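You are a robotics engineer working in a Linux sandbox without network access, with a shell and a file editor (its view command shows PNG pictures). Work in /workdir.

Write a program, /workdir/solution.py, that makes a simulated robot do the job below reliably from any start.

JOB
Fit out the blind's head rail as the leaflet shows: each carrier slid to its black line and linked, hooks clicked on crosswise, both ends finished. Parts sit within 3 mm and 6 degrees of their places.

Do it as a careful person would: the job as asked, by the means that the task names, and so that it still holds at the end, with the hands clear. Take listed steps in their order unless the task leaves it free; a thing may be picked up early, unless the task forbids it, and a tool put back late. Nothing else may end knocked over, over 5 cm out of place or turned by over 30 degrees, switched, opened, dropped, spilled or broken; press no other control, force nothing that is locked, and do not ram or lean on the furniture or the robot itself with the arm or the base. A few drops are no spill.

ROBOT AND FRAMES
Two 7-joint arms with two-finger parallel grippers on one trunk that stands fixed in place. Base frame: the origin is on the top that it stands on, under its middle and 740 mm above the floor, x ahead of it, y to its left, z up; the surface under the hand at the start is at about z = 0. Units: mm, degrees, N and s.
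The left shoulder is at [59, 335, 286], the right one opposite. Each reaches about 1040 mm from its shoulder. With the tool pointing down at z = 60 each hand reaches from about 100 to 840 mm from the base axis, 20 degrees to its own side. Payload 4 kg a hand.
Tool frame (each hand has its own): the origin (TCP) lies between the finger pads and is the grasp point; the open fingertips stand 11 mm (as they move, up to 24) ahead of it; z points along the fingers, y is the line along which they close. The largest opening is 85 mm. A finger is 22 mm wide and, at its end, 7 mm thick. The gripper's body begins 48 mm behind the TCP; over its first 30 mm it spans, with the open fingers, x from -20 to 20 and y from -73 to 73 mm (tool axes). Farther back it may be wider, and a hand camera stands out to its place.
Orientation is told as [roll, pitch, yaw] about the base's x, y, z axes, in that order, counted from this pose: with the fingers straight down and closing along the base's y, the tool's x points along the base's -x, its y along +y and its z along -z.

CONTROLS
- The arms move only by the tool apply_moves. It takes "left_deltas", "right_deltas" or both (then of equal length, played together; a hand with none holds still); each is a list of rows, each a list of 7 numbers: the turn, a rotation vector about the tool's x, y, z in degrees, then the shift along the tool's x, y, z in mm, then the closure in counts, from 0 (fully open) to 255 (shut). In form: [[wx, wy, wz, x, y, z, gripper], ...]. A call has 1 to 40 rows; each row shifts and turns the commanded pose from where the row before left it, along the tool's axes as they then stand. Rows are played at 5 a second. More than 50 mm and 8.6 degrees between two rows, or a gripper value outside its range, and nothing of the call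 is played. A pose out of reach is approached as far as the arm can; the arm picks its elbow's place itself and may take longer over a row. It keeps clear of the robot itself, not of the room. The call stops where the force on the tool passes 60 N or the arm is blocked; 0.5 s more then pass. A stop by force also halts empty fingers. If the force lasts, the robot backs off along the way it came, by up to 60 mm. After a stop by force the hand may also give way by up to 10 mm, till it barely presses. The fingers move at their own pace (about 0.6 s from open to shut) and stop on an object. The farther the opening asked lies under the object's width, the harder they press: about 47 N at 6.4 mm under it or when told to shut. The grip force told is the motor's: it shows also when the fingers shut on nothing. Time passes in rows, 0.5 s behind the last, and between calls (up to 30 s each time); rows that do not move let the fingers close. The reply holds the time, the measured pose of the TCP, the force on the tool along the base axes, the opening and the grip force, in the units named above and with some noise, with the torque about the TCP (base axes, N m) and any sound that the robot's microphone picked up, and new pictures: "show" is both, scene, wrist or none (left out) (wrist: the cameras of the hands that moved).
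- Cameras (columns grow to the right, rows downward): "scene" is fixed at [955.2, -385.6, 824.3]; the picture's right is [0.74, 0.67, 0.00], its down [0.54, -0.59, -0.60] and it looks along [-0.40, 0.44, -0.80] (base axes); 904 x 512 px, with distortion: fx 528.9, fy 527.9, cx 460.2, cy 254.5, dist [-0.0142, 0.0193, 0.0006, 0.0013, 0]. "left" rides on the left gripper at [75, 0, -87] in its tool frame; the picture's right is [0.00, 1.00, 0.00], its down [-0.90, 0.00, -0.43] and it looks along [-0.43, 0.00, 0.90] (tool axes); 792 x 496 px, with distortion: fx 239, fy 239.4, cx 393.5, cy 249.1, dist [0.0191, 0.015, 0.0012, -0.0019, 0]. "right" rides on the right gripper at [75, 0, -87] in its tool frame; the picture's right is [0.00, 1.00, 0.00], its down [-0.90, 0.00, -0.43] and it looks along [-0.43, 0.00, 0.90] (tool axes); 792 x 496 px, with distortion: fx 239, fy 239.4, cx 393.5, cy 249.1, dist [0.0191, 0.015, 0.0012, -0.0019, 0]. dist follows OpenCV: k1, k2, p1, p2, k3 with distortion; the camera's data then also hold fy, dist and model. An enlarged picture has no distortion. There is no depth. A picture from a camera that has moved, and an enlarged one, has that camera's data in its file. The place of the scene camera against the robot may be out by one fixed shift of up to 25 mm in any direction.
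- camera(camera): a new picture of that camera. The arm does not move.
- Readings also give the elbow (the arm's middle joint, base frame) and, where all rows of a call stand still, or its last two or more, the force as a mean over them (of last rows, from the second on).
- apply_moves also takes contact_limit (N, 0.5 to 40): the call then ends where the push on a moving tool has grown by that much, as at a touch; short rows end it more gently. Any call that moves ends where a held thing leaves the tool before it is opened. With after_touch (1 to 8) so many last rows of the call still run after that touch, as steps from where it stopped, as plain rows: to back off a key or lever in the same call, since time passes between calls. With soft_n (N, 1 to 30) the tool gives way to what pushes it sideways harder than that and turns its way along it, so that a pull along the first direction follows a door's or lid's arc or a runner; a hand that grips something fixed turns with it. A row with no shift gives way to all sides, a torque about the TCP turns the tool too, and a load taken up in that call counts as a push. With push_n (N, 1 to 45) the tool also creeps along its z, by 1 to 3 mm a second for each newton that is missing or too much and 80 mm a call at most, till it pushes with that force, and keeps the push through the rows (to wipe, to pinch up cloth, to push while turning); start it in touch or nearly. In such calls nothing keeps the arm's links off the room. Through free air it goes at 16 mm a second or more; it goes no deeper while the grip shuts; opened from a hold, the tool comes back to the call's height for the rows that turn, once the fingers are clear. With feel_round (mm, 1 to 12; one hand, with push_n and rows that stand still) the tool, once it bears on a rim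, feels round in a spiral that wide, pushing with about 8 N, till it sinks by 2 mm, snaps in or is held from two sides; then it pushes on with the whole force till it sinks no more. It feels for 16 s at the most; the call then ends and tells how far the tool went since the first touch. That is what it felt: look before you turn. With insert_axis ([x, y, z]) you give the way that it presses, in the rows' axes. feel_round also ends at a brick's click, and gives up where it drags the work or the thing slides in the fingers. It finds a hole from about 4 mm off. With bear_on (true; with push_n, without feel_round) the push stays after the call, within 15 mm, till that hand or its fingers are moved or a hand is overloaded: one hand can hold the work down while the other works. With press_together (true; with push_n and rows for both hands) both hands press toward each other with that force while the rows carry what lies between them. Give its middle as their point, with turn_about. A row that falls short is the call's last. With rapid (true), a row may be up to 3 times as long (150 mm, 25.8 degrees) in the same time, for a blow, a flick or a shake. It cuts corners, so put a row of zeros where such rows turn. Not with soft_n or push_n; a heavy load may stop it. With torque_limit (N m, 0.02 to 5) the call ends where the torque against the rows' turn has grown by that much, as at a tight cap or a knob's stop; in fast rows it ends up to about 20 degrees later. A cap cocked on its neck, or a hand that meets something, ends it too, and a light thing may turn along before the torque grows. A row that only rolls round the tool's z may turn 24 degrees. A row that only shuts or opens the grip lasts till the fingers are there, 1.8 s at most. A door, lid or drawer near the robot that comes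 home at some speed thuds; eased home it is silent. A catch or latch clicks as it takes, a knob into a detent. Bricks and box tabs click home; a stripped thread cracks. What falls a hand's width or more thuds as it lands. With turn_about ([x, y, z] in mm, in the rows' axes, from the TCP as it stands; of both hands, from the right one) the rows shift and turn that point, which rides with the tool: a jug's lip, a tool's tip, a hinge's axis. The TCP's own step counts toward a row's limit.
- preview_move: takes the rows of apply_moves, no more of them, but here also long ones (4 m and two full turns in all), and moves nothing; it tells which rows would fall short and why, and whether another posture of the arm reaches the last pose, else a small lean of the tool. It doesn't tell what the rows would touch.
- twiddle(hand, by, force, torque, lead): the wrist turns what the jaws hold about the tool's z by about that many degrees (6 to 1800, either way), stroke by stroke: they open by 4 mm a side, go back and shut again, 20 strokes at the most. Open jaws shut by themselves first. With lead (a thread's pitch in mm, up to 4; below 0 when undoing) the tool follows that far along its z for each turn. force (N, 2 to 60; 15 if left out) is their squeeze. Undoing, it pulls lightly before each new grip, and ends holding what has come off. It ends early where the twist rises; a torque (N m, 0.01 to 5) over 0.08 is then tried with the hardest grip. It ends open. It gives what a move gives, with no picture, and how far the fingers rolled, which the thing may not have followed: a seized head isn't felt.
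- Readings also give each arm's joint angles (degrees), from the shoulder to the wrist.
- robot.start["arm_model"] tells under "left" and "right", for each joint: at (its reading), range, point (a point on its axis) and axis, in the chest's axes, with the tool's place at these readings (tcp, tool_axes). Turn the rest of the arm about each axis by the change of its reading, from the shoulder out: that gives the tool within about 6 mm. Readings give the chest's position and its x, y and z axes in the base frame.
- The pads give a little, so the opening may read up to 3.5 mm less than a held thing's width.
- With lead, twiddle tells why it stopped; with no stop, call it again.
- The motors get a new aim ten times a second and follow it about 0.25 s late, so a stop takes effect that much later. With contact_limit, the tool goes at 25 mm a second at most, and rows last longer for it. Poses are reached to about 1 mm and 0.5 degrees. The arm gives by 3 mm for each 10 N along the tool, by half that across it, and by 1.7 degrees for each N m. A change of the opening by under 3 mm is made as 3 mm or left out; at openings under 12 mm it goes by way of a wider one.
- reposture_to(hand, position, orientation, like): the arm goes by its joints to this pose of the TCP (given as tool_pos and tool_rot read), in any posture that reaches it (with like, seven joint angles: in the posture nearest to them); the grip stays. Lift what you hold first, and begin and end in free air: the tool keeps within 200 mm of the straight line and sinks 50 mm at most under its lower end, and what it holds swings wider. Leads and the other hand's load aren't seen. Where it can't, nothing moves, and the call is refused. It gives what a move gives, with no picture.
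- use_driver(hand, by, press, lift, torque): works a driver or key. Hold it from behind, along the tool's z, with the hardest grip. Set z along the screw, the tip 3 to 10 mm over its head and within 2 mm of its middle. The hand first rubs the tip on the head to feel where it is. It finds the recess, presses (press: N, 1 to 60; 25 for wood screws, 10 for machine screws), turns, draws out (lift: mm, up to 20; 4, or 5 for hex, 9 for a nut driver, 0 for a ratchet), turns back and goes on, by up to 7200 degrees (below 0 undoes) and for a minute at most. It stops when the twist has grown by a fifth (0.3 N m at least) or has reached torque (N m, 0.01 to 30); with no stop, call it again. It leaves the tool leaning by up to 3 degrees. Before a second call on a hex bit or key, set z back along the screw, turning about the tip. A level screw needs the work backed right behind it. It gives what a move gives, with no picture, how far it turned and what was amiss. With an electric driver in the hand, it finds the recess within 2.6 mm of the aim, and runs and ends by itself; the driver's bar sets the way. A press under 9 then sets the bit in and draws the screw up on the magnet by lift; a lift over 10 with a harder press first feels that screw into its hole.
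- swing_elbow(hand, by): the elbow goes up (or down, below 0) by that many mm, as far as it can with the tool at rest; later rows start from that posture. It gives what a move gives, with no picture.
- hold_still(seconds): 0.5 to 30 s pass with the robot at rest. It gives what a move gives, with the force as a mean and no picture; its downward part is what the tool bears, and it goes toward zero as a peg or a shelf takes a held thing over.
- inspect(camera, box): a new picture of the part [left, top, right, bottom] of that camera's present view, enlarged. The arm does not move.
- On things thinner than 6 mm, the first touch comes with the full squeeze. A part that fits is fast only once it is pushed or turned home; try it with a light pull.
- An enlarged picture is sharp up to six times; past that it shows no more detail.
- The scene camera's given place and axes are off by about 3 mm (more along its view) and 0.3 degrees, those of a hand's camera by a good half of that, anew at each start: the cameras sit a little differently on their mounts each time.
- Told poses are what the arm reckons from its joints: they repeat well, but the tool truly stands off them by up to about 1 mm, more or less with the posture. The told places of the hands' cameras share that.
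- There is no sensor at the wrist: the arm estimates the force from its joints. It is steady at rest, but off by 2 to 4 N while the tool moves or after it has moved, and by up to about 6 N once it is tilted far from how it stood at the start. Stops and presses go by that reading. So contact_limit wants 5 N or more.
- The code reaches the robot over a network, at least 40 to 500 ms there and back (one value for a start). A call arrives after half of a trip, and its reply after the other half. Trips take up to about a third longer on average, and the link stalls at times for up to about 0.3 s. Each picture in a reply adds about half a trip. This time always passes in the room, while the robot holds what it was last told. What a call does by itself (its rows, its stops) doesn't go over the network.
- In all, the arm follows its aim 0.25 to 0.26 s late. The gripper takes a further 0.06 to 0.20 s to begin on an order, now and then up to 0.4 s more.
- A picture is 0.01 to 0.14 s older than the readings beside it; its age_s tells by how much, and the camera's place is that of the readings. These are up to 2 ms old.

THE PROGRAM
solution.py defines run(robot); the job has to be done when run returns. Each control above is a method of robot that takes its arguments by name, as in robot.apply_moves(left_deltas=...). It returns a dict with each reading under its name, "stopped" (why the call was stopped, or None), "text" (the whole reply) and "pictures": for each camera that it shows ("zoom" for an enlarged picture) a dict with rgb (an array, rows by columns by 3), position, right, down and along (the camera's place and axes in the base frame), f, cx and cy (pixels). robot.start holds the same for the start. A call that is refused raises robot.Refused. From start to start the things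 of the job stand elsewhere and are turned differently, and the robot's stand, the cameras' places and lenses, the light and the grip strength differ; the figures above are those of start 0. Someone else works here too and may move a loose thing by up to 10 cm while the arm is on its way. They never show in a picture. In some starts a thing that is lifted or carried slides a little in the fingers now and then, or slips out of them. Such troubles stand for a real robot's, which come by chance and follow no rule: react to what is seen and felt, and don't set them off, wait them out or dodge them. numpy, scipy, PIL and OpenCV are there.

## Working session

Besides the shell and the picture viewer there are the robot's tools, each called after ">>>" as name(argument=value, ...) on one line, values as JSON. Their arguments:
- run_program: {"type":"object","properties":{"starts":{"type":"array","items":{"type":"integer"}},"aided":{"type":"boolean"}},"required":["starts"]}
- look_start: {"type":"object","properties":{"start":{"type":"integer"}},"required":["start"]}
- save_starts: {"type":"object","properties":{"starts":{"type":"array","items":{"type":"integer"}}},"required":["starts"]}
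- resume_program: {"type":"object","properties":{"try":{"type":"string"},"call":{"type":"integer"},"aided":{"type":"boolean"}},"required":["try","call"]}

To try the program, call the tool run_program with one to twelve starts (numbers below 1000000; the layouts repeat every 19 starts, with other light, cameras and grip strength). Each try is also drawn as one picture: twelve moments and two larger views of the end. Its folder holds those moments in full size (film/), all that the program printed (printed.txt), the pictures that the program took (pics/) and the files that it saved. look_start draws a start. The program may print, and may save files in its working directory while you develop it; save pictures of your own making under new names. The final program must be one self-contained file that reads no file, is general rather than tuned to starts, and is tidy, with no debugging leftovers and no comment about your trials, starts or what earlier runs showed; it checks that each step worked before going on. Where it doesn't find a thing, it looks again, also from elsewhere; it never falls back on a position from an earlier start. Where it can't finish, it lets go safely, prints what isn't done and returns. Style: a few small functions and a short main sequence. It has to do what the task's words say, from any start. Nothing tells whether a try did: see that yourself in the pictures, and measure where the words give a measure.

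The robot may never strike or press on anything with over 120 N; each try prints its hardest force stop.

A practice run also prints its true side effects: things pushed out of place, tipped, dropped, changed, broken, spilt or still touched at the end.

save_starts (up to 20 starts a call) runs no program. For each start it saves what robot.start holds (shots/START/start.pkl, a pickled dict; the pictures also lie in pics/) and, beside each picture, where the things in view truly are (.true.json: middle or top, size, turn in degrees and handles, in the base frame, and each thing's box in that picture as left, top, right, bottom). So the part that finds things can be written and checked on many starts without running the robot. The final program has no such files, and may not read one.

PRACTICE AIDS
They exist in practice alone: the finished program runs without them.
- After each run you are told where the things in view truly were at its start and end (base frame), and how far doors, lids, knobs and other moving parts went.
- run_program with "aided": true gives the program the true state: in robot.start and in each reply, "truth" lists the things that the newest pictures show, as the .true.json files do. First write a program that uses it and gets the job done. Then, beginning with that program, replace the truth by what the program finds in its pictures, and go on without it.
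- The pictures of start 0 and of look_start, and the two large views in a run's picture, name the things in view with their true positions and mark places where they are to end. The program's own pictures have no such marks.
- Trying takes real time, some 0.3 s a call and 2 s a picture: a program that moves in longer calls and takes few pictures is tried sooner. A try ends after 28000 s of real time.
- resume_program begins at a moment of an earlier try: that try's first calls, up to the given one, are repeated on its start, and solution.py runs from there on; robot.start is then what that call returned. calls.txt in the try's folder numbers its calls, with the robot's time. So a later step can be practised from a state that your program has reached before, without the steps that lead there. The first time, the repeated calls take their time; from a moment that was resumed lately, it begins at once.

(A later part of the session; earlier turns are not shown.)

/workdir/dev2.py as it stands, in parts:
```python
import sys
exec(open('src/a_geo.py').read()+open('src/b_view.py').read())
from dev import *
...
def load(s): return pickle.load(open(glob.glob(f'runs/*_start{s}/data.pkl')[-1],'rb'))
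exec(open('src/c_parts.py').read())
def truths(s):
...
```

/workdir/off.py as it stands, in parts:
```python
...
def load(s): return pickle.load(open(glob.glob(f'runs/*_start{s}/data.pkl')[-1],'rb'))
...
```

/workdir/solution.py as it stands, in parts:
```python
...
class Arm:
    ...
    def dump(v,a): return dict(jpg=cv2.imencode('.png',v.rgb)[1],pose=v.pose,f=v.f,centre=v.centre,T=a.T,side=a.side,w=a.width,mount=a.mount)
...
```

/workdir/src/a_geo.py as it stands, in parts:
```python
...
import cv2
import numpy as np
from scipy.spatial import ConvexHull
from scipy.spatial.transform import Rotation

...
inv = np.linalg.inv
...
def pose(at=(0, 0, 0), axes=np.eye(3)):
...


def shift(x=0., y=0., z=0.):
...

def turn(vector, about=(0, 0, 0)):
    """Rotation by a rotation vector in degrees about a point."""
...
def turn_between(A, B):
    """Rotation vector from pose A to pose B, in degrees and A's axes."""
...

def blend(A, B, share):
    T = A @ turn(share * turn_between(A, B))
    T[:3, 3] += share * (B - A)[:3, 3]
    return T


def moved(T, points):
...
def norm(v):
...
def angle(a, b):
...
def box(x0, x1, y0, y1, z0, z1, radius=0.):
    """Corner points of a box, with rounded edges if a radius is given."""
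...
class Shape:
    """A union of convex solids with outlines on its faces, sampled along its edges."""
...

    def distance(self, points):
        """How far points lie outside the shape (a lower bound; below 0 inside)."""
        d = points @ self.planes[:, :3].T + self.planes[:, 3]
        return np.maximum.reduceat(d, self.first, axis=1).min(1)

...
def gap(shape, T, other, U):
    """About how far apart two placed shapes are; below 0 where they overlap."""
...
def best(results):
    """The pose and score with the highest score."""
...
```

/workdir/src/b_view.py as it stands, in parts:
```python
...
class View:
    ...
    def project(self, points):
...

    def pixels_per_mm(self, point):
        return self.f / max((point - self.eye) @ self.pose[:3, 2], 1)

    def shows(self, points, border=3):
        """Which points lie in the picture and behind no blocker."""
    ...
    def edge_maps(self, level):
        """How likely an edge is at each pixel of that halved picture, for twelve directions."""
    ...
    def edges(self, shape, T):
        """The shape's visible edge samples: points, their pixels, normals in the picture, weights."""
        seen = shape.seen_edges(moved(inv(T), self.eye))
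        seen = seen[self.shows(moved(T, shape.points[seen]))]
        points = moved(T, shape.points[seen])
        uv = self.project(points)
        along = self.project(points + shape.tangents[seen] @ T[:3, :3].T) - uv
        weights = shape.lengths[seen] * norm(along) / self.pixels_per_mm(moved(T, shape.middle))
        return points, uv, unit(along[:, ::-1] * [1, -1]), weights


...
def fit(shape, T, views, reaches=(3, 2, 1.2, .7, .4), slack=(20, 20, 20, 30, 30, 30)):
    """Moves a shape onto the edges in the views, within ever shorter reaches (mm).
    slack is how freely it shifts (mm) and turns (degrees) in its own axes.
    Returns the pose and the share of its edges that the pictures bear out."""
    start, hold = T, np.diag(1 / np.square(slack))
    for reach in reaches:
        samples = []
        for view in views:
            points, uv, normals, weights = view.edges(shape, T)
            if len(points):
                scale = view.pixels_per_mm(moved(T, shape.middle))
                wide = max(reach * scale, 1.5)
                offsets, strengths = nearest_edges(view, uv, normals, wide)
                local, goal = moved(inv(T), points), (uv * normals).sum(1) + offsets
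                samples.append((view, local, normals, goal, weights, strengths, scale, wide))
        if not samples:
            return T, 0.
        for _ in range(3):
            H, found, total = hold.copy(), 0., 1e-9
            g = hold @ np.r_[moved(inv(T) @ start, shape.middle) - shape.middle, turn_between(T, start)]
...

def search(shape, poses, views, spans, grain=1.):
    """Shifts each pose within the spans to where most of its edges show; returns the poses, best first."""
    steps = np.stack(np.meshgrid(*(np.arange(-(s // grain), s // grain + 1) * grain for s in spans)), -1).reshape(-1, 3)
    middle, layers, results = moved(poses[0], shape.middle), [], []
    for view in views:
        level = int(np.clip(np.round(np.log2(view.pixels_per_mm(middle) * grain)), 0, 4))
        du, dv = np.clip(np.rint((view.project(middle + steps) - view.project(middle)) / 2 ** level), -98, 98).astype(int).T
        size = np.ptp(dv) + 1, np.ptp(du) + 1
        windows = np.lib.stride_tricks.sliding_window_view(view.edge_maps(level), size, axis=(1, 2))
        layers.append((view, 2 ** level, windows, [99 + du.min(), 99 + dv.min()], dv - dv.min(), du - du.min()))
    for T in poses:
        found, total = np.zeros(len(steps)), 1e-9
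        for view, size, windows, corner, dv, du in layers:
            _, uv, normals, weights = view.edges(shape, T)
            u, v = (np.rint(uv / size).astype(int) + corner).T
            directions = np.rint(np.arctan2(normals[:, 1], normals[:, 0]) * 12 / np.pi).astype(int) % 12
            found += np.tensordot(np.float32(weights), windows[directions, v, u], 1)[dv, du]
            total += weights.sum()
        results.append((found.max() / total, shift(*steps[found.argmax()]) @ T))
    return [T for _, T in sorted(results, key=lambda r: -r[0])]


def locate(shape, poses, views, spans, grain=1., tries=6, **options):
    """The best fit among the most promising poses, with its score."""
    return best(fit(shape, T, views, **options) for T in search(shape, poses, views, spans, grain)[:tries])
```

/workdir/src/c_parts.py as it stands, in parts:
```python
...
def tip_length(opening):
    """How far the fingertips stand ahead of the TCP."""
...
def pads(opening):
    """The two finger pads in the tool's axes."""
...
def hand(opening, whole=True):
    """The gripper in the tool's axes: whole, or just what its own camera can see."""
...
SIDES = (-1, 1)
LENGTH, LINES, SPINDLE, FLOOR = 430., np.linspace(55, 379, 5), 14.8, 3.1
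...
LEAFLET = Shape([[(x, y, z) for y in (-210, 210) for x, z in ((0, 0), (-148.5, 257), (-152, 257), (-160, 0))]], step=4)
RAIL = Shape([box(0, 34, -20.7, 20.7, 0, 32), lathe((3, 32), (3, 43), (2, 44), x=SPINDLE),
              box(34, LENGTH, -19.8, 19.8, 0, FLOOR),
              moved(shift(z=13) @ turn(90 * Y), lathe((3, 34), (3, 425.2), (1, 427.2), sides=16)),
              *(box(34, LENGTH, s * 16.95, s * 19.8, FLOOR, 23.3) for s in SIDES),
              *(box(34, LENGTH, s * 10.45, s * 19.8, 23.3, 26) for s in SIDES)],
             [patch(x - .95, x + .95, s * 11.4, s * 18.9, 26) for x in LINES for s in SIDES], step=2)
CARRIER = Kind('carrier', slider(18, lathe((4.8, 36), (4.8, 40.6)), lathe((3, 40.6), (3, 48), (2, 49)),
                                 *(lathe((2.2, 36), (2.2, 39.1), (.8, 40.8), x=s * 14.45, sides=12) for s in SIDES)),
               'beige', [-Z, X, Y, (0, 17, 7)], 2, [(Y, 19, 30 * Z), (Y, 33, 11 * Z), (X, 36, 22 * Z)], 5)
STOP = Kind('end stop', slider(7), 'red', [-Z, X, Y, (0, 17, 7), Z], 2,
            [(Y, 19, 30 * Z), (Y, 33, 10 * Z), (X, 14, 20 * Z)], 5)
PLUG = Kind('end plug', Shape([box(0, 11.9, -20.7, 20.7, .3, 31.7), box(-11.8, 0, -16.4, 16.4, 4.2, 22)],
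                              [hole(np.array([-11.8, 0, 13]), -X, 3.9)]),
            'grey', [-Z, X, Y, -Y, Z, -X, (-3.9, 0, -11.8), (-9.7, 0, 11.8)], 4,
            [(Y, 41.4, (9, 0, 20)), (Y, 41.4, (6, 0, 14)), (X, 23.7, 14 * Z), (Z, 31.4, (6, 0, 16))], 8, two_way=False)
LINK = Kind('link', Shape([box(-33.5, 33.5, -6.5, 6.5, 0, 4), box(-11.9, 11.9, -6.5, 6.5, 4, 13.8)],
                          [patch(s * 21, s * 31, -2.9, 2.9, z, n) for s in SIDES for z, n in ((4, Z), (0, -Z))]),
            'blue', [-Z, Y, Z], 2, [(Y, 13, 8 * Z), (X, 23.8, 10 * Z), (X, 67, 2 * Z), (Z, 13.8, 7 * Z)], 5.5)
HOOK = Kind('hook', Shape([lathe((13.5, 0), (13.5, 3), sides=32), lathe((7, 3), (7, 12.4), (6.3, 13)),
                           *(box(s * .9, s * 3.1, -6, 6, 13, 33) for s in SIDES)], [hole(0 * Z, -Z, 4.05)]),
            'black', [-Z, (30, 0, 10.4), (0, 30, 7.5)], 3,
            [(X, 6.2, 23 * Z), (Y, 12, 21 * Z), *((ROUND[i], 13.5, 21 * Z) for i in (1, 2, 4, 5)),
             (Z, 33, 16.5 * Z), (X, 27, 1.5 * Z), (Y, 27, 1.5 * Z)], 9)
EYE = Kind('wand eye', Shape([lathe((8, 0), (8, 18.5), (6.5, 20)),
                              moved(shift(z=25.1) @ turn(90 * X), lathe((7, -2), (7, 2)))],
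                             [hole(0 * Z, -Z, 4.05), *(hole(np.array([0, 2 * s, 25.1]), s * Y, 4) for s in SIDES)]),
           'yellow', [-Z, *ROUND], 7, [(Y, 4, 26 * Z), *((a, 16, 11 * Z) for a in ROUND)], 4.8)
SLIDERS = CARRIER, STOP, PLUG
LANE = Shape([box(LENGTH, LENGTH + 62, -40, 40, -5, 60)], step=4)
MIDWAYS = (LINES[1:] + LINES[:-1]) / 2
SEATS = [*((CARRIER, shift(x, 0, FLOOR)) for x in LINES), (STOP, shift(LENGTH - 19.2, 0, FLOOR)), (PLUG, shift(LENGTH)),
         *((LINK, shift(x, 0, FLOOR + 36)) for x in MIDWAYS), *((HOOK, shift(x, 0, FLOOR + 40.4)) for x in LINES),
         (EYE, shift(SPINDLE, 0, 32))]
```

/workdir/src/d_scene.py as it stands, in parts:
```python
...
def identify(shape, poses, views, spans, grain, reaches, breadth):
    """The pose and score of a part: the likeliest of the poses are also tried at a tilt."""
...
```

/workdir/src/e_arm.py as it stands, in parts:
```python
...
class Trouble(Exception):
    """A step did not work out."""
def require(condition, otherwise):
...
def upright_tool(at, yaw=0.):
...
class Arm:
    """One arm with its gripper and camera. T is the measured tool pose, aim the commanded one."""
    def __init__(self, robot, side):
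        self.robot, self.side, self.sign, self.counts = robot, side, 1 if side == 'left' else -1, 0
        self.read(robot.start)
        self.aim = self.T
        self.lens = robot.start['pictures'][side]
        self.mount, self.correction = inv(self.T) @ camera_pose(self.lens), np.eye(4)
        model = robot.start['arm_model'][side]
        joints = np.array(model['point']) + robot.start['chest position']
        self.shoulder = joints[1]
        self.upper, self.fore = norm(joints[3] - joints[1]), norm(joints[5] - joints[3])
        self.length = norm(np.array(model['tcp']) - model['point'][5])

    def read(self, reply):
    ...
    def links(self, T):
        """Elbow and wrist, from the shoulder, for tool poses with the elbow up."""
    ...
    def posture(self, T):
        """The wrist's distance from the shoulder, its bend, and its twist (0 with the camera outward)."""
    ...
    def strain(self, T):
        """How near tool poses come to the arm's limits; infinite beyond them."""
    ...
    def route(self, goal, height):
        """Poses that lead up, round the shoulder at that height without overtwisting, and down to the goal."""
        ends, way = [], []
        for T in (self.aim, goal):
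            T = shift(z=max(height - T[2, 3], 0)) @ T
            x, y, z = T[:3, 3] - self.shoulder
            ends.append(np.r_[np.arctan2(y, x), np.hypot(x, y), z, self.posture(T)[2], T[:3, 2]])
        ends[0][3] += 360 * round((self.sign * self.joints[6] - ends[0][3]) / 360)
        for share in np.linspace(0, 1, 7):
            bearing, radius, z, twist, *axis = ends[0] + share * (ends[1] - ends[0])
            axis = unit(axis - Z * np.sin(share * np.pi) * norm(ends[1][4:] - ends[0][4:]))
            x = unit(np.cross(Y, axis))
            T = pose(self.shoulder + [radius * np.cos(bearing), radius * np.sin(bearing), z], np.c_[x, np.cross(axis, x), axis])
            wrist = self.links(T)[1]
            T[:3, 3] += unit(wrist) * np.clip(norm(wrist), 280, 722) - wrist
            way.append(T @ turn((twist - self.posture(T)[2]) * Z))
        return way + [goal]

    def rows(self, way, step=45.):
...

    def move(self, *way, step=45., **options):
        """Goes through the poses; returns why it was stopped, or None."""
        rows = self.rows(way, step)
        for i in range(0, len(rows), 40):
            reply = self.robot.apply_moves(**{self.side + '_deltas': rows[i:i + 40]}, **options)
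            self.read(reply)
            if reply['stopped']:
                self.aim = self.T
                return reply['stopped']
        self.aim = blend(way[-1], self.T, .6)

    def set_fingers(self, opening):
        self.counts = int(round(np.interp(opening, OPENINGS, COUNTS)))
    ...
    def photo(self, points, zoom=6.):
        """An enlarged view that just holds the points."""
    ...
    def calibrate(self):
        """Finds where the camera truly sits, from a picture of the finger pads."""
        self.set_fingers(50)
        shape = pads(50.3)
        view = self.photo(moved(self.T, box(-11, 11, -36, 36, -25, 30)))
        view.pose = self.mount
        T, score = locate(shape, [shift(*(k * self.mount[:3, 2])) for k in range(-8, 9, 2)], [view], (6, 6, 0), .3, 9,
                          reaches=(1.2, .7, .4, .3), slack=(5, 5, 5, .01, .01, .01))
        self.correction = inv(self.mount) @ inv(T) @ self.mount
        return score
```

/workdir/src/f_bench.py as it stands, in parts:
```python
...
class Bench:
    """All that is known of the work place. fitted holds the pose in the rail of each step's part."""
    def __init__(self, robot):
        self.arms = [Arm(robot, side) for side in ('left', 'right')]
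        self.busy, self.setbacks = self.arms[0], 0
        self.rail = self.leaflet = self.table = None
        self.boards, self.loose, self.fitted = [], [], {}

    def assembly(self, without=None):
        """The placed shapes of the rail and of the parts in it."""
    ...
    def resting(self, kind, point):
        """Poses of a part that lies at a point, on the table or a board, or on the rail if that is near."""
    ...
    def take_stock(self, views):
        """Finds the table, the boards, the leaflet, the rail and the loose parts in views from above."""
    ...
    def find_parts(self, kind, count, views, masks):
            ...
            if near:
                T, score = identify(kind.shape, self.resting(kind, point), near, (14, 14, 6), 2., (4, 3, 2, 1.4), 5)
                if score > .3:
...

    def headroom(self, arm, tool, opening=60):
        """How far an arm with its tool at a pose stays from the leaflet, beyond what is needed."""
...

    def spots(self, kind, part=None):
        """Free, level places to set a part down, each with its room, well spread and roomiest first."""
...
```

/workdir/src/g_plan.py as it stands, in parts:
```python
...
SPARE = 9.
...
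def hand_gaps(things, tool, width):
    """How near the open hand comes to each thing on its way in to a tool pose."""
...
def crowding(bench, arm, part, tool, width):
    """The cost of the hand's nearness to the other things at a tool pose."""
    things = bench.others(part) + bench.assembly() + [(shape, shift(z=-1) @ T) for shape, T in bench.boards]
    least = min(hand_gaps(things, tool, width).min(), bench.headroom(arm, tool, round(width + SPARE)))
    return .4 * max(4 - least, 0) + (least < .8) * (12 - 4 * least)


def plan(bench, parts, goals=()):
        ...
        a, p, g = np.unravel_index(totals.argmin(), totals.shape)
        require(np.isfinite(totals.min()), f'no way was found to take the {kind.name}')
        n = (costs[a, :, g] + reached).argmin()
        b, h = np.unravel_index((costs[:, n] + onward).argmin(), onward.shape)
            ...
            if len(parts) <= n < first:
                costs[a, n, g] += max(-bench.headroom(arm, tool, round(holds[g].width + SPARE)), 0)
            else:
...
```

```bash
cd /workdir; cat t4.py | head -40; python3 - <<'E'
import re
p='src/b_view.py'; s=open(p).read()
s=s.replace('''    def pixels_per_mm(self, point):
        return self.f / max((point - self.eye) @ self.pose[:3, 2], 1)
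''','''    def pixels_per_mm(self, points):
        return self.f / np.maximum((points - self.eye) @ self.pose[:3, 2], 1)
''')
s=s.replace("norm(along) / self.pixels_per_mm(moved(T, shape.middle))","norm(along) / self.pixels_per_mm(points)")
s=s.replace("                scale = view.pixels_per_mm(moved(T, shape.middle))\n","                scale = view.pixels_per_mm(points.mean(0))\n")
a=s.index('def search'); b=s.index('def locate')
s=s[:a]+'''def search(shape, poses, views, spans=(0, 0, 0), grain=1.):
    """Shifts each pose within the spans to where most of its edges show; returns the poses, best first."""
    steps = np.stack(np.meshgrid(*(np.arange(-(s // grain), s // grain + 1) * grain for s in spans)), -1).reshape(-1, 3)
    points, layers, results = moved(poses[0], shape.points), [], []
    for view in views:
        shown = view.shows(points)
        middle = points[shown if shown.any() else ~shown].mean(0)
        level = int(np.clip(np.round(np.log2(view.pixels_per_mm(middle) * grain)), 0, 4))
        offsets = np.rint((view.project(middle + steps) - view.project(middle)) / 2 ** level)
        du, dv = np.clip(offsets, -98, 98).astype(int).T
        windows = sliding_window_view(view.edge_maps(level), (np.ptp(dv) + 1, np.ptp(du) + 1), axis=(1, 2))
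        layers.append((view, 2 ** level, windows, [99 + du.min(), 99 + dv.min()], dv - dv.min(), du - du.min()))
    for T in poses:
        found, total = np.zeros(len(steps)), 10.
        for view, size, windows, corner, dv, du in layers:
            _, uv, normals, weights = view.edges(shape, T)
            u, v = (np.rint(uv / size).astype(int) + corner).T
            directions = np.rint(np.arctan2(normals[:, 1], normals[:, 0]) * 12 / np.pi).astype(int) % 12
            found += np.tensordot(np.float32(weights), windows[directions, v, u], 1)[dv, du]
            total += weights.sum()
        results.append((found.max() / total, shift(*steps[found.argmax()]) @ T))
    return [T for _, T in sorted(results, key=lambda r: -r[0])]


'''+s[b:]
open(p,'w').write(s)
p='src/a_geo.py'; s=open(p).read()
s=s.replace("import numpy as np\n","import numpy as np\nfrom numpy.lib.stride_tricks import sliding_window_view\n")
s=s.replace('''    def distance(self, points):''','''    def across(self):
        """The same shape with only the edges that run across its x."""
        shape, keep = copy.copy(self), abs(self.tangents[:, 0]) < .5
        for name in ('points', 'tangents', 'faces', 'lengths', 'sharp'):
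            setattr(shape, name, getattr(self, name)[keep])
        return shape

    def distance(self, points):''')
s=s.replace('''def blend(A''','''def mismatch(A, B):
    """How far two poses lie apart, in mm and in degrees."""
    return np.array([norm((B - A)[:3, 3]), norm(turn_between(A, B))])


def blend(A''')
open(p,'w').write(s)
p='src/c_parts.py'; s=open(p).read()
s=s.replace("LANE = Shape([box(LENGTH, LENGTH + 62, -40, 40, -5, 60)], step=4)","LANE = Shape([box(LENGTH, LENGTH + 68, -36, 36, -5, 60), box(0, LENGTH, -14, 14, 5, 60)], step=4)")
open(p,'w').write(s)
p='src/e_arm.py'; s=open(p).read()
s=s.replace('''        self.aim = self.T
        self.lens''','''        self.aim, self.load, self.calibrated = self.T, None, False
        self.lens''')
s=s.replace('''        for share in np.linspace(0, 1, 7):
''','''        distance, degrees = norm((goal - self.aim)[:3, 3]), abs(ends[1][3] - ends[0][3])
        for share in np.linspace(0, 1, 2 + int(max(distance / 80, degrees / 25, mismatch(self.aim, goal)[1] / 25))):
''')
s=s.replace('''        return way + [goal]
''','''        return way
''').replace('''"""Poses that lead up, round the shoulder at that height without overtwisting, and down to the goal."""''','''"""Poses that lead up to a height and round the shoulder, without overtwisting, to above a goal."""''')
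s=s.replace('''    def move(self, *way, step=45., **options):
        """Goes through the poses; returns why it was stopped, or None."""
        rows = self.rows(way, step)
''','''    def move(self, *way, step=45., **options):
        """Goes through the poses; returns why it was stopped, or None."""
        rows = self.rows(way, step)
''')
s=s.replace('''        self.aim = blend(way[-1], self.T, .6)

''','''        self.aim = way[-1]

    def go(self, *way, **options):
        """Goes through the poses, and makes sure that it got there."""
        stopped = self.move(*way, **options)
        off = mismatch(self.aim, self.T)
        self.aim = blend(self.aim, self.T, .6)
        require(not stopped, f'the {self.side} arm was stopped: {stopped}')
        require(all(off < (8, 5)), f'the {self.side} arm fell short')

    def creep(self, *way):
        self.go(*way, contact_limit=10)

    def settle(self, goal):
        for _ in range(4):
            if any(mismatch(goal, self.T) > .45):
                self.go(goal)

''')
s=s.replace('''        self.correction = inv(self.mount) @ inv(T) @ self.mount
        return score
''','''        if score > .6:
            self.correction, self.calibrated = inv(self.mount) @ inv(T) @ self.mount, True
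''')
open(p,'w').write(s)
E
cat > src/h_moves.py <<'E'


# ---------------------------------------------------------------- moving and looking

CRUISE, ALOFT = 112., 335.


def travel(bench, arm, goal):
    """Takes an arm over all things to a pose, once the other has made way; the last way down is slow."""
    if arm is not bench.busy:
        park(bench)
        bench.busy = arm
    height = CRUISE + 32 * bool(arm.load)
    above = shift(z=max(height - goal[2, 3], 0)) @ goal
    ways = [arm.route(goal, z) for z in np.linspace(height, ALOFT, 5)]
    arm.go(*(ways[-1] if bench.leaflet is None else max(ways, key=lambda way: min(bench.headroom(arm, way), 0))), above)
    if goal[2, 3] < height:
        arm.creep(goal)


def park(bench):
    arm = bench.busy
    travel(bench, arm, upright_tool([230, 600 * arm.sign, 300], 180 + 57 * arm.sign))


def easiest(bench, options):
    """Of options (arm, tool poses, extra cost), the one that is best to reach."""
    costs = [extra + arm.strain(np.array(tools)).mean() + .2 * max(-bench.headroom(arm, tools), 0)
             + .8 * (arm is not bench.busy) for arm, tools, extra in options]
    require(np.isfinite(min(costs)), 'a place is out of reach')
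    return np.argmin(costs)


def survey(bench):
    """Looks over the whole table; after a setback, from other places."""
    aside = np.random.default_rng(bench.setbacks).uniform(-1, 1, 2) * (15, 60) * bool(bench.setbacks)
    views = []
    if bench.leaflet is None:
        bench.busy = bench.arms[1]
    for arm in sorted(bench.arms, key=lambda arm: (arm is bench.busy) == (bench.leaflet is None)):
        for x in (590, 305):
            travel(bench, arm, upright_tool([x + aside[0], (220 + aside[1]) * arm.sign, ALOFT], 180))
            if not arm.calibrated:
                arm.calibrate()
            arm.set_fingers(85.2)
            views += [arm.photo(box(x - 180, x + 235, y0 * arm.sign, y1 * arm.sign, 0, 0))
                      for y0, y1 in ((80, 560), (-330, 50))]
        require(arm.calibrated, f'the {arm.side} camera did not find its fingers')
    bench.take_stock(views)


def recognise(bench, part, views, thorough):
    """The pose and score of a loose part in close views; if need be, it is tried every way up."""
    shape, options = part.kind.shape, dict(grain=1., reaches=(3, 2, 1.2, .7, .4), breadth=8)
    results = [fit(shape, part.T, views), identify(shape, bench.resting(part.kind, part.middle), views, (18, 18, 6), **options)]
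    if thorough and best(results)[1] < .6:
        turns = Rotation.random(800, random_state=bench.setbacks).as_matrix()
        results.append(identify(shape, [pose(part.middle, R) @ shift(*-shape.middle) for R in turns], views, (16, 16, 16), **options))
    return best((T, score * (moved(T, shape.corners)[:, 2].min() > -3)) for T, score in results)


def look_closely(bench, arms, part):
    """Finds just how a part and its neighbours lie, from two sides."""
    options = [(arm, [shift(*part.middle) @ turn(yaw * Z) @ turn(lean * Y) @ upright_tool([30, 55 * s, 105]) for s in SIDES],
                abs(lean) / 15) for arm in arms for yaw in range(0, 360, 30) for lean in (0, -20, 20)]
    arm, tools, _ = options[easiest(bench, options)]
    views = []
    for tool in sorted(tools, key=lambda T: mismatch(T, arm.T)[0]):
        travel(bench, arm, tool)
        views.append(arm.photo(part.middle + box(-55, 55, -55, 55, 0, 0)))
        views[-1].blockers = [(hand(round(arm.width), False), arm.T), (RAIL, bench.rail)]
    T, score = recognise(bench, part, views, True)
    require(score > .42, f'the {part.kind.name} is not where it was')
    part.T = T
    part.seen_by.add(arm)
    for other in bench.loose:
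        if other is not part and norm(other.middle - part.middle) < 65:
            T, score = recognise(bench, other, views, False)
            other.T = T if score > .5 and gap(other.kind.shape, T, part.kind.shape, part.T) > -2 else other.T


def rail_view(bench, arm, region, held=()):
    """A close view of a region in the rail's axes, in which hand, held part and fitted parts block the sight."""
    view = arm.photo(moved(bench.rail, region))
    near = [(shape, T) for shape, T in bench.assembly()[1:] if norm((T - arm.T)[:2, 3]) < 140]
    view.blockers = [(hand(round(arm.width), False), arm.T), *held, *near]
    return view


def track_rail(bench, view):
    """Sets the rail's pose right by its edges and black lines in a close view; returns how far it had moved along."""
    slack = (20, 20, .01, .01, .01, 1)
    rail, _ = fit(RAIL, bench.rail, [view], (5, 3, 2, 1.2), slack)
    rail = search(RAIL.across(), [rail @ shift(x) for x in np.arange(-30, 30, .5)], [view], grain=.5)[0]
    rail, score = fit(RAIL, rail, [view], (2, 1.2, .7, .4), slack)
    require(score > .35, 'the rail is not where it was')
    bench.rail, before = rail, bench.rail
    return (inv(before) @ rail)[0, 3]


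def track_part(bench, view, step, slack=(9, 9, .3, .01, .01, .01)):
    """The pose in the rail of a fitted part in a close view."""
    kind, T = SEATS[step][0], bench.rail @ bench.fitted[step]
    view = copy.copy(view)
    view.blockers = view.blockers[:1] + [(shape, U) for shape, U in view.blockers[1:] if shape is not kind.shape
                                         or mismatch(U, T)[0] > 25] + [(RAIL, bench.rail)]
    T, score = locate(kind.shape, [T], [view], (10, 10, 0), .7, slack=slack)
    T = inv(bench.rail) @ T
    require(score > .35 and abs(T[1, 3]) < 3, f'the {kind.name} is not where it was put')
    return T
E
cat > src/i_steps.py <<'E'


# ---------------------------------------------------------------- taking parts

def pick_up(bench, move):
    arm, width, tool = move.arm, move.grip.width, move.part.T @ move.grip.T
    arm.set_fingers(width + SPARE)
    travel(bench, arm, tool @ shift(z=-30))
    arm.creep(tool)
    arm.settle(tool)
    close_on(move)


def close_on(move):
    arm, width = move.arm, move.grip.width
    arm.set_fingers(0)
    arm.load = move
    if not .5 * width - 1 < arm.width < width + 2.5:
        let_go(arm)
        raise Trouble(f'the {move.part.kind.name} did not come between the fingers')


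def let_go(arm):
    """Opens a little and draws the fingers back."""
    arm.set_fingers(min(max(arm.width, arm.load.grip.width) + SPARE, 85))
    arm.load = None
    arm.go(arm.aim @ shift(z=-8), arm.aim @ shift(z=-30), step=12)


def set_down(bench, move, place):
    """Sets the held part on the table or a board."""
    arm, tool = move.arm, place @ move.grip.T
    travel(bench, arm, shift(z=22) @ tool)
    arm.move(shift(z=-.4) @ tool, contact_limit=7)
    move.part.T = place
    let_go(arm)


def prepare(bench, parts, goals=()):
    """Plans a move and looks at its part, until the plan rests on a close look."""
    for part in parts:
        part.seen_by.clear()
    while True:
        move = plan(bench, parts, goals)
        if move is None:
            unseen = [part for part in parts if not part.seen_by]
            require(unseen, f'no way was found to take the {parts[0].kind.name}')
            look_closely(bench, bench.arms, unseen[0])
        elif move.arm in move.part.seen_by:
            return move
        else:
            look_closely(bench, [move.arm], move.part)


def in_the_way(bench, move):
    """The loose parts that the hand would run into on a move's way in."""
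    others = [part for part in bench.loose if part is not move.part]
    gaps = hand_gaps(bench.others(move.part), move.part.T @ move.grip.T, move.grip.width)
    return [part for part, room in zip(others, gaps) if room < 0]


def fetch(bench, kind, place):
    """Takes a part so that it can be brought to a place in the rail's axes; clears the rail's surroundings first."""
    for _ in range(10):
        strays = [part for part in bench.loose if gap(LANE, bench.rail, part.kind.shape, part.T) < 0]
        parts = [part for part in strays or bench.loose if part.kind is kind]
        require(parts or strays, f'no {kind.name} was found')
        goals = [bench.rail @ place @ twin for twin in kind.twins]
        move = prepare(bench, parts, goals) if parts and len(strays) < 2 else prepare(bench, strays[:1])
        for blocker in in_the_way(bench, move)[:1]:
            move = min(move, prepare(bench, [blocker]), key=lambda m: len(in_the_way(bench, m)))
        pick_up(bench, move)
        if move.final:
            return move.arm, inv(bench.rail @ place) @ move.goal @ move.grip.T
        set_down(bench, move, move.goal)
    raise Trouble(f'the {kind.name} could not be taken')


def hand_over(bench, arm, step, T):
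    """Leaves the held part in the rail."""
    bench.loose.remove(arm.load.part)
    bench.fitted[step] = T
    let_go(arm)


# ---------------------------------------------------------------- fitting parts

def slide_in(bench, step):
    """Stands a carrier, the stop or the plug before the rail's open end and guides it in."""
    kind, seat = SEATS[step]
    nose, tail = kind.shape.corners[:, 0].min(), kind.shape.corners[:, 0].max()
    start, end = LENGTH - nose + 14, LENGTH + 3 if kind is PLUG else max(LENGTH - tail - 2, seat[0, 3]) if kind is CARRIER else seat[0, 3]
    arm, grasp = fetch(bench, kind, shift(start))
    mouth = box(LENGTH - 62, LENGTH + 40, -30, 30, 15, 45)

    def look():
        view = rail_view(bench, arm, mouth, [(kind.shape, arm.T @ inv(grasp))])
        return view, track_rail(bench, view)

    travel(bench, arm, bench.rail @ shift(start, 0, 25) @ grasp)
    look()
    arm.move(bench.rail @ shift(start) @ grasp, contact_limit=7)
    arm.set_fingers(arm.load.grip.width + SPARE)
    arm.go(bench.rail @ shift(start) @ grasp)
    arm.settle(bench.rail @ shift(start) @ grasp)
    close_on(arm.load)
    grasp = shift(z=-(arm.T @ inv(grasp))[2, 3] * -1) @ grasp
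    for rise in (.6, 1.1, .1):
        height = seat[2, 3] + rise
        arm.settle(bench.rail @ shift(start, 0, height) @ grasp)
        view, _ = look()
        view.blockers = view.blockers[:1]
        T, score = locate(kind.shape, [arm.T @ inv(grasp)], [view], (10, 10, 0), .7, slack=(9, 9, .3, .01, .01, .01))
        require(score > .35, f'the {kind.name} sits askew in the fingers')
        grasp = shift(*(inv(T) @ arm.T - grasp)[:2, 3]) @ grasp
        arm.go(bench.rail @ shift(start - 10, 0, height) @ grasp)
        arm.settle(bench.rail @ shift(start - 10, 0, height) @ grasp)
        if not arm.move(bench.rail @ shift(end, 0, height) @ grasp, contact_limit=10) and look()[1] > -4:
            return hand_over(bench, arm, step, shift((inv(bench.rail) @ arm.T @ inv(grasp))[0, 3], 0, seat[2, 3]))
        arm.go(bench.rail @ shift(start + 5, 0, height) @ grasp, step=8)
    raise Trouble(f'the {kind.name} does not go into the rail')


def push_home(bench, step):
    """Pushes a part along the rail to its place with the shut fingers."""
    kind, seat = SEATS[step]
    reach, goal = kind.shape.corners[:, 0].max() + 11, seat[0, 3]

    def pusher(x, lean, rise=0.):
        return bench.rail @ shift(x, 0, (6 if kind is PLUG else 21) + rise) @ turn(lean * X) @ upright_tool(tip_length(0) * Z)

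    x = bench.fitted[step][0, 3]
    options = list(itertools.product(bench.arms, (0, -12, 12)))
    arm, lean = options[easiest(bench, [(a, [pusher(s + reach, b) for s in (x, goal)], abs(b) / 12) for a, b in options])]
    travel(bench, arm, pusher(x + reach + 5, lean, 45))
    arm.set_fingers(0)
    for turn_number in range(10):
        view = rail_view(bench, arm, box(x - 65, x + 30, -28, 28, 20, 50))
        track_rail(bench, view)
        x = track_part(bench, view, step)[0, 3]
        bench.fitted[step] = shift(x, 0, seat[2, 3])
        if x - goal < -1.5 and 0 < step < len(LINES):
            arm.creep(pusher(x + reach + 4, lean, 40), pusher(x - reach - 6, lean, 40), pusher(x - reach - 6, lean))
            arm.creep(pusher(goal + 2 - reach, lean), pusher(goal - 3 - reach, lean))
            x = goal + 2
            arm.creep(*(pusher(goal + s, lean, 40) for s in (-3 - reach, 7 + reach)))
        elif x - goal < .8 and (turn_number or kind is not PLUG):
            break
        else:
            stop = max(x - 120, goal + 3) if x - goal > 9 else goal - .7 * (kind is PLUG)
            arm.creep(pusher(x + reach + 4, lean), pusher(stop + reach, lean), pusher(stop + reach + 4, lean))
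            x = stop
        bench.fitted[step] = shift(x, 0, seat[2, 3])
    arm.go(shift(z=8) @ arm.aim)
    require(abs(x - goal) < 2.5, f'the {kind.name} is not at its place')


def find_in_hand(arm, view, shape, grasp):
    """The tool's pose in the axes of the held part, which may have slid or swung between the pads."""
    view.blockers, axes = view.blockers[:1], abs(grasp[:3, :3])
    T, score = fit(shape, arm.T @ inv(grasp), [view], slack=np.r_[axes @ (.8, .5, .5), axes @ (.3, .5, .3)])
    swung = [arm.T @ shift(0, 0, z) @ turn(a * Y, 20 * Z) @ inv(grasp) for a in range(-24, 25, 6) for z in (0, 4)]
    slid = locate(shape, swung, [view], (8, 8, 0), .7, slack=np.r_[axes @ (5, .5, 5), axes @ (.3, 9, .3)])
    T, score = best([(T, score + .08), slid])
    found = inv(T) @ arm.T
    require(score > .4 and all(mismatch(found, grasp) < (7, 12)), 'the part sits askew in the fingers')
    return found


def press_home(arm, limit):
    """Presses ever harder until a snap is heard or the force reaches a limit; returns whether it snapped."""
    before = arm.force[2]
    for _ in range(12):
        stopped = arm.move(shift(z=-2.5) @ arm.aim)
        if stopped or 'heard' in arm.text or arm.force[2] - before > limit:
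            return 'snap' in arm.text


def put_on(bench, step):
    """Sets a link, a hook or the eye onto its pins and presses it home."""
    kind, seat = SEATS[step]
    arm, grasp = fetch(bench, kind, seat)
    region = moved(seat, box(-48, 48, -25, 25, -15, 55))
    travel(bench, arm, bench.rail @ seat @ shift(z=32) @ grasp)
    for _ in range(3):
        view = rail_view(bench, arm, region)
        fitted = view.blockers[1:]
        grasp = find_in_hand(arm, view, kind.shape, grasp)
        view.blockers += [(kind.shape, arm.T @ inv(grasp))] + fitted
        track_rail(bench, view)
        place = seat.copy()
        if kind is HOOK:
            place[:2, 3] = track_part(bench, view, abs(LINES - seat[0, 3]).argmin())[:2, 3]
        tool = bench.rail @ place @ grasp
        arm.creep(shift(z=14) @ tool)
        arm.settle(shift(z=14) @ tool)
        arm.move(shift(z=1) @ tool, contact_limit=8)
        if (arm.T - tool)[2, 3] < 3.2:
            snapped = press_home(arm, 50 if kind is HOOK else 30)
            arm.move(shift(z=(arm.T - arm.aim)[2, 3]) @ arm.aim, step=4)
            if snapped or kind is not HOOK:
                hand_over(bench, arm, step, place)
                view = rail_view(bench, arm, region)
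                track_rail(bench, view)
                T = track_part(bench, view, step, (9, 9, 1, 2, 2, 9))
                return
        arm.go(shift(z=32) @ tool, step=10)
    raise Trouble(f'the {kind.name} does not go onto its pin')


def do_step(bench, step):
    if SEATS[step][0] not in SLIDERS:
        return put_on(bench, step)
    if step not in bench.fitted:
        slide_in(bench, step)
    push_home(bench, step)


def make_safe(bench):
    """Puts back what the hand still holds."""
    arm = bench.busy
    if arm.load and arm.width > 2:
        set_down(bench, arm.load, arm.load.part.T)
    arm.load = None


def run(robot):
    bench, step, unsure = Bench(robot), 0, True
    while step < len(SEATS) and bench.setbacks < 12:
        try:
            if unsure:
                make_safe(bench)
                survey(bench)
            do_step(bench, step)
            step, unsure = step + 1, False
        except (Trouble, robot.Refused) as trouble:
            print(f'Step {step + 1}: {trouble}; looking again.')
            bench.setbacks, unsure = bench.setbacks + 1, True
    make_safe(bench)
    park(bench)
    print('Done.' if step == len(SEATS) else 'Not fitted: ' + ', '.join(kind.name for kind, _ in SEATS[step:]))
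E
python3 - <<'E'
p='/workdir/src/f_bench.py'; s=open(p).read()
a=s.index('    def headroom'); b=s.index('    def spots')
s=s[:a]+'''    def headroom(self, arm, tools):
        """How far an arm stays from the leaflet at tool poses, beyond what is needed."""
        elbow, wrist = arm.links(np.array(tools))
        bones = arm.shoulder + np.vstack([*np.linspace(elbow / 4, elbow, 6), *np.linspace(elbow, wrist, 6)])
        return min(*(gap(hand(50), tool, LEAFLET, self.leaflet) - 8 for tool in tools),
                   LEAFLET.distance(moved(inv(self.leaflet), bones)).min() - 60)

'''+s[b:]
open(p,'w').write(s)
p='/workdir/src/g_plan.py'; s=open(p).read()
s=s.replace("bench.headroom(arm, tool, round(width + SPARE))","bench.headroom(arm, [tool])").replace("bench.headroom(arm, tool, round(holds[g].width + SPARE))","bench.headroom(arm, [tool])")
s=s.replace('''        require(np.isfinite(totals.min()), f'no way was found to take the {kind.name}')
''','''        if np.isinf(totals.min()):
            return None
''')
open(p,'w').write(s)
E
cat > dbg.py <<'E'


# ======== debugging (dev builds only)
import time as _time, os as _os, pickle as _pickle, traceback as _tb
np.set_printoptions(precision=1, suppress=True, linewidth=200)
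_log = open('log.txt', 'w'); _n = [0]; _calls = [0]; _depth = [0]; _B = [None]
def L(*a): print(f'[{_calls[0]}]', *a, file=_log, flush=True)
def rel(A, B): return np.r_[(inv(A) @ B)[:3, 3], turn_between(A, B)]
_names = {id(k.shape): k.name.split()[-1] for k in (CARRIER, STOP, PLUG, LINK, HOOK, EYE)}; _names[id(RAIL)] = 'rail'
def _save(tag, views, items):
    ims = []
    for view in views:
        im = (255 * (view.rgb / 255.) ** .7).astype(np.uint8)
        for shape, T in items:
            for u in view.edges(shape, T)[1]: cv2.circle(im, (int(u[0] * 16), int(u[1] * 16)), 16, (0, 255, 255), -1, cv2.LINE_AA, 4)
        ims.append(cv2.resize(im, (792, 496)))
    _n[0] += 1
    cv2.imwrite(f'v{_n[0]:03d}_{_calls[0]}_{tag}.jpg', np.hstack(ims)[..., ::-1], [cv2.IMWRITE_JPEG_QUALITY, 85])
def _wrap(name, after):
    f = globals()[name]
    def g(*a, **k):
        _depth[0] += 1
        try: r = f(*a, **k)
        finally: _depth[0] -= 1
        if not _depth[0]: after(r, *a, **k)
        return r
    globals()[name] = g
def _fitlog(r, shape, T, views, *a, **k):
    T0 = T[0] if isinstance(T, list) else T
    L('    fit', _names.get(id(shape)), round(r[1], 2), rel(T0, r[0]))
    if id(shape) in _names and len(views) == 1 and not (shape is RAIL and a and a[0][0] == 5): _save(_names[id(shape)], views, [(shape, r[0])])
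_wrap('fit', _fitlog); _wrap('locate', _fitlog); _wrap('identify', lambda *a, **k: 0)
def _reclog(r, bench, part, views, thorough):
    L('    seen' if thorough else '      neighbour', part.kind.name, round(r[1], 2), moved(r[0], part.kind.shape.middle), 'was', part.middle, 'tilt', round(angle(r[0][:3, 2], Z)), 'low', round(moved(r[0], part.kind.shape.corners)[:, 2].min(), 1))
    if thorough: _save('look', views, [(part.kind.shape, r[0])])
_wrap('recognise', _reclog)
_stock = Bench.take_stock
def _take_stock(self, views):
    _depth[0] += 1; _B[0] = self
    try: _stock(self, views)
    finally:
        _depth[0] -= 1
        _pickle.dump(dict(survey=[dict(jpg=cv2.imencode('.jpg', v.rgb, [cv2.IMWRITE_JPEG_QUALITY, 97])[1], pose=v.pose, f=v.f, centre=v.centre) for v in views]), open(f'survey{_calls[0]}.pkl', 'wb'))
    L('stock', self.rail[:2, 3], [(p.kind.name.split()[-1][:2], *map(int, p.middle)) for p in self.loose])
Bench.take_stock = _take_stock
_move = Arm.move
def _m(self, *way, **o):
    r = _move(self, *way, **o)
    heard = [l for l in self.text.split('\n') if 'heard' in l]
    drop = self.links(self.T)[0][2] + self.shoulder[2] - self.elbow[2]
    L('        ', self.side[0], self.T[:3, 3], 'e', (self.T - way[-1])[:3, 3], round(mismatch(self.T, way[-1])[1], 1), 'F', self.force, 'w', self.width, 'p', np.round(self.posture(self.T)).astype(int), f'DROP {drop:.0f} {self.joints}' if drop > 40 else '', *heard, r or '')
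    return r
Arm.move = _m
_sf = Arm.set_fingers
def _s(self, o): _sf(self, o); L('         fingers', round(o, 1), self.width, self.force)
Arm.set_fingers = _s
_plan = plan
def plan(bench, parts, goals=()):
    t = _time.process_time(); m = _plan(bench, parts, goals)
    if m: L('  plan', m.part.kind.name, m.part.middle, m.arm.side, 'cost', round(float(m.cost), 1), 'w', m.grip.width, 'tilt', round(angle((m.part.T @ m.grip.T)[:3, 2], -Z)), '->', 'FINAL' if m.final else m.goal[:3, 3], round(angle((m.goal @ m.grip.T)[:3, 2], -Z)), 'crowd', round(crowding(bench, m.arm, m.part, m.part.T @ m.grip.T, m.grip.width), 1), f'{_time.process_time() - t:.1f}s')
    else: L('  no plan')
    return m
def _announce(name):
    f = globals()[name]
    def g(bench, *a):
        L(name.upper(), *[x for x in a if isinstance(x, int)])
        if name == 'do_step' or name == 'survey': _pickle.dump(_state(bench), open(f'state{_calls[0]}.pkl', 'wb'))
        try: return f(bench, *a)
        except Trouble as e: L('TROUBLE', name, e); raise
    globals()[name] = g
def _state(b):
    return dict(rail=b.rail, leaflet=b.leaflet, table=None if b.table is None else np.uint8(np.minimum(b.table, 255)), boards=[(s.solids, T) for s, T in b.boards], loose=[(p.kind.name, p.T) for p in b.loose], fitted=dict(b.fitted), busy=b.arms.index(b.busy), setbacks=b.setbacks,
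                arms=[{k: v for k, v in a.__dict__.items() if k not in ('robot', 'load', 'lens')} for a in b.arms])
for _x in ('do_step', 'survey', 'push_home', 'make_safe'): _announce(_x)
class _Counted:
    def __init__(self, robot): self._r = robot
    def __getattr__(self, name):
        v = getattr(self._r, name)
        if name in ('start', 'Refused'): return v
        def g(**k): _calls[0] += 1; return v(**k)
        return g
_run = run
def run(robot):
    try: _run(_Counted(robot))
    except Exception: L(_tb.format_exc()); print(_tb.format_exc()[-600:])
E
cat > build.sh <<'E'
#!/bin/bash
cd /workdir; cat src/*.py $@ > solution.py; python3 -c "import solution" && wc -l solution.py
E
chmod +x build.sh; ./build.sh dbg.py; rm -f log.txt
```

```text
from dev2 import *
exec(open('src/d_scene.py').read())
K={'carrier':CARRIER,'stop':STOP,'plug':PLUG,'link':LINK,'hook':HOOK}; ims=[]; rng=np.random.default_rng(0)
for s in (19,22,26,29):
    d=load(s); corr={}
    for x in d['fing']:
        if x['w']>40:
            v=mkview(x); v.pose=x['mount']
            T,sc=locate(pads(50.3),[shift(*(k*x['mount'][:3,2])) for k in range(-8,9,2)],[v],(6,6,0),.3,9,reaches=(1.2,.7,.4,.3),slack=(5,5,5,.01,.01,.01))
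            corr[x['side']]=inv(x['mount'])@inv(T)@x['mount']
    out=[]
    for pr in d['close']:
        vs=[mkview(x,corr[x['side']]) for x in pr]
        for t in d['truth']:
            k=[K[n] for n in K if n in t['name']]; c=np.array(t['centre'])
            if not k or not all(v.shows(c[None],70)[0] for v in vs): continue
            t0=time.time(); T,sc=identify(k[0],np.r_[c[:2]+rng.uniform(-8,8,2),4],vs,14,1.3,(3,2,1.2,.7,.4))
            out.append('%s %.2f e%.1f t%.0f/%d z%.1f'%(k[0].name[-4:],sc,norm(moved(T,k[0].shape.middle)-c),angle(T[:3,2],Z),t['tilt'],moved(T,k[0].shape.corners)[:,2].min()))
    print(s,round(time.time()-t0,1),' | '.join(out))
1315 solution.py
```

```bash
cd /workdir; python3 - <<'E'
p='src/h_moves.py'; s=open(p).read()
s=s.replace('''    if bench.leaflet is None:
        bench.busy = bench.arms[1]
    for arm in sorted(bench.arms, key=lambda arm: (arm is bench.busy) == (bench.leaflet is None)):
''','''    for arm in bench.arms:
''')
open(p,'w').write(s)
p='src/f_bench.py'; s=open(p).read()
s=s.replace("self.busy, self.setbacks = self.arms[0], 0","self.busy, self.setbacks = self.arms[1], 0")
open(p,'w').write(s)
p='src/i_steps.py'; s=open(p).read()
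s=s.replace("shift(z=-(arm.T @ inv(grasp))[2, 3] * -1)","shift(z=(arm.T @ inv(grasp))[2, 3])").replace("bench.setbacks < 12","bench.setbacks < 2")
open(p,'w').write(s)
E
./build.sh dbg.py; rm -f log.txt
```

```text
1313 solution.py
```

>>> run_program(starts=[76,78])

```text
start 76: the program ran to its end; ended at 484 s after 296 calls; force stops 0; side effects: none; picture: runs/021_start76/film.png
truly, at the start (base frame, mm): blind head rail middle [423.0, 82.0, 22.0], turned -89.0 degrees; slat carrier middle [507.0, 131.0, 33.0], turned -160.0 degrees; slat carrier middle [594.0, 252.0, 33.0], turned -179.0 degrees; slat carrier middle [570.0, 180.0, 33.0], turned 73.0 degrees; slat carrier middle [454.0, 343.0, 25.0], turned -139.0 degrees; slat carrier middle [622.0, 120.0, 33.0], turned 90.0 degrees; red end stop middle [691.0, 203.0, 7.0], turned 84.0 degrees; grey end plug middle [678.0, 108.0, 21.0], turned 99.0 degrees; blue spacer link middle [538.0, -244.0, 15.0], turned 100.0 degrees; blue spacer link middle [595.0, -218.0, 15.0], turned 148.0 degrees; blue spacer link middle [615.0, -130.0, 15.0], turned 180.0 degrees; blue spacer link middle [648.0, -6.0, 13.0], turned -81.0 degrees; black slat hook middle [578.0, -331.0, 17.0], turned -95.0 degrees; black slat hook middle [475.0, -240.0, 8.0], turned 72.0 degrees; black slat hook middle [573.0, -75.0, 16.0], turned 106.0 degrees; black slat hook middle [557.0, 5.0, 9.0], turned -173.0 degrees
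truly, at the end (base frame, mm): blind head rail middle [422.0, 148.0, 22.0], turned -90.0 degrees; slat carrier middle [421.0, 306.0, 28.0], turned -90.0 degrees; slat carrier middle [421.0, 226.0, 28.0], turned -90.0 degrees; slat carrier middle [421.0, 145.0, 28.0], turned 90.0 degrees; slat carrier middle [423.0, -85.0, 25.0], turned -90.0 degrees; slat carrier middle [422.0, 64.0, 28.0], turned -90.0 degrees; red end stop middle [691.0, 203.0, 7.0], turned 84.0 degrees; grey end plug middle [678.0, 108.0, 21.0], turned 99.0 degrees; blue spacer link middle [538.0, -244.0, 15.0], turned 100.0 degrees; blue spacer link middle [595.0, -218.0, 15.0], turned 148.0 degrees; blue spacer link middle [615.0, -130.0, 15.0], turned 180.0 degrees; blue spacer link middle [648.0, -6.0, 13.0], turned -81.0 degrees; black slat hook middle [578.0, -331.0, 17.0], turned -95.0 degrees; black slat hook middle [475.0, -240.0, 8.0], turned 72.0 degrees; black slat hook middle [573.0, -75.0, 16.0], turned 106.0 degrees; black slat hook middle [557.0, 5.0, 9.0], turned -173.0 degrees
Step 3: the carrier is not where it was; looking again.
Step 5: the carrier is not where it was put; looking again.
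Not fitted: carrier, end stop, end plug, link, link, link, link, hook, hook, hook, hook, hook, wand eye

start 78: the program ran to its end; ended at 469 s after 261 calls; force stops 0; side effects: none; picture: runs/021_start78/film.png
truly, at the start (base frame, mm): blind head rail middle [437.0, 0.0, 22.0], turned 88.0 degrees; slat carrier middle [660.0, 105.0, 33.0], turned -135.0 degrees; slat carrier middle [572.0, 186.0, 33.0], turned 178.0 degrees; slat carrier middle [469.0, 309.0, 28.0], turned 24.0 degrees; slat carrier middle [612.0, 335.0, 33.0], turned -157.0 degrees; slat carrier middle [598.0, 93.0, 33.0], turned 79.0 degrees; red end stop middle [632.0, 229.0, 26.0], turned -155.0 degrees; grey end plug middle [678.0, 360.0, 16.0], turned 177.0 degrees; blue spacer link middle [579.0, -295.0, 15.0], turned 92.0 degrees; blue spacer link middle [615.0, -190.0, 15.0], turned 180.0 degrees; blue spacer link middle [516.0, -284.0, 15.0], turned -119.0 degrees; blue spacer link middle [647.0, -136.0, 15.0], turned -76.0 degrees; black slat hook middle [441.0, -303.0, 8.0], turned -144.0 degrees; black slat hook middle [528.0, -216.0, 25.0], turned 90.0 degrees; black slat hook middle [591.0, -144.0, 16.0], turned -82.0 degrees; black slat hook middle [524.0, -112.0, 16.0], turned -5.0 degrees
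truly, at the end (base frame, mm): blind head rail middle [436.0, -5.0, 22.0], turned 89.0 degrees; slat carrier middle [440.0, 168.0, 28.0], turned 89.0 degrees; slat carrier middle [436.0, -2.0, 28.0], turned 89.0 degrees; slat carrier middle [469.0, 309.0, 28.0], turned 24.0 degrees; slat carrier middle [433.0, -164.0, 28.0], turned 89.0 degrees; slat carrier middle [434.0, -83.0, 28.0], turned 89.0 degrees; red end stop middle [632.0, 229.0, 26.0], turned -155.0 degrees; grey end plug middle [678.0, 360.0, 16.0], turned 177.0 degrees; blue spacer link middle [579.0, -295.0, 15.0], turned 92.0 degrees; blue spacer link middle [615.0, -190.0, 15.0], turned 180.0 degrees; blue spacer link middle [516.0, -284.0, 15.0], turned -119.0 degrees; blue spacer link middle [647.0, -136.0, 15.0], turned -76.0 degrees; black slat hook middle [441.0, -303.0, 8.0], turned -144.0 degrees; black slat hook middle [528.0, -216.0, 25.0], turned 90.0 degrees; black slat hook middle [591.0, -144.0, 16.0], turned -82.0 degrees; black slat hook middle [524.0, -112.0, 16.0], turned -5.0 degrees
Step 1: the rail is not where it was; looking again.
Step 4: the left arm was stopped: stopped in row 2 (left hand): the force on the tool changed by as much as was asked; the commanded pose now lies on the row's line, as far along as the tool got; looking again.
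Not fitted: carrier, carrier, end stop, end plug, link, link, link, link, hook, hook, hook, hook, hook, wand eye
```

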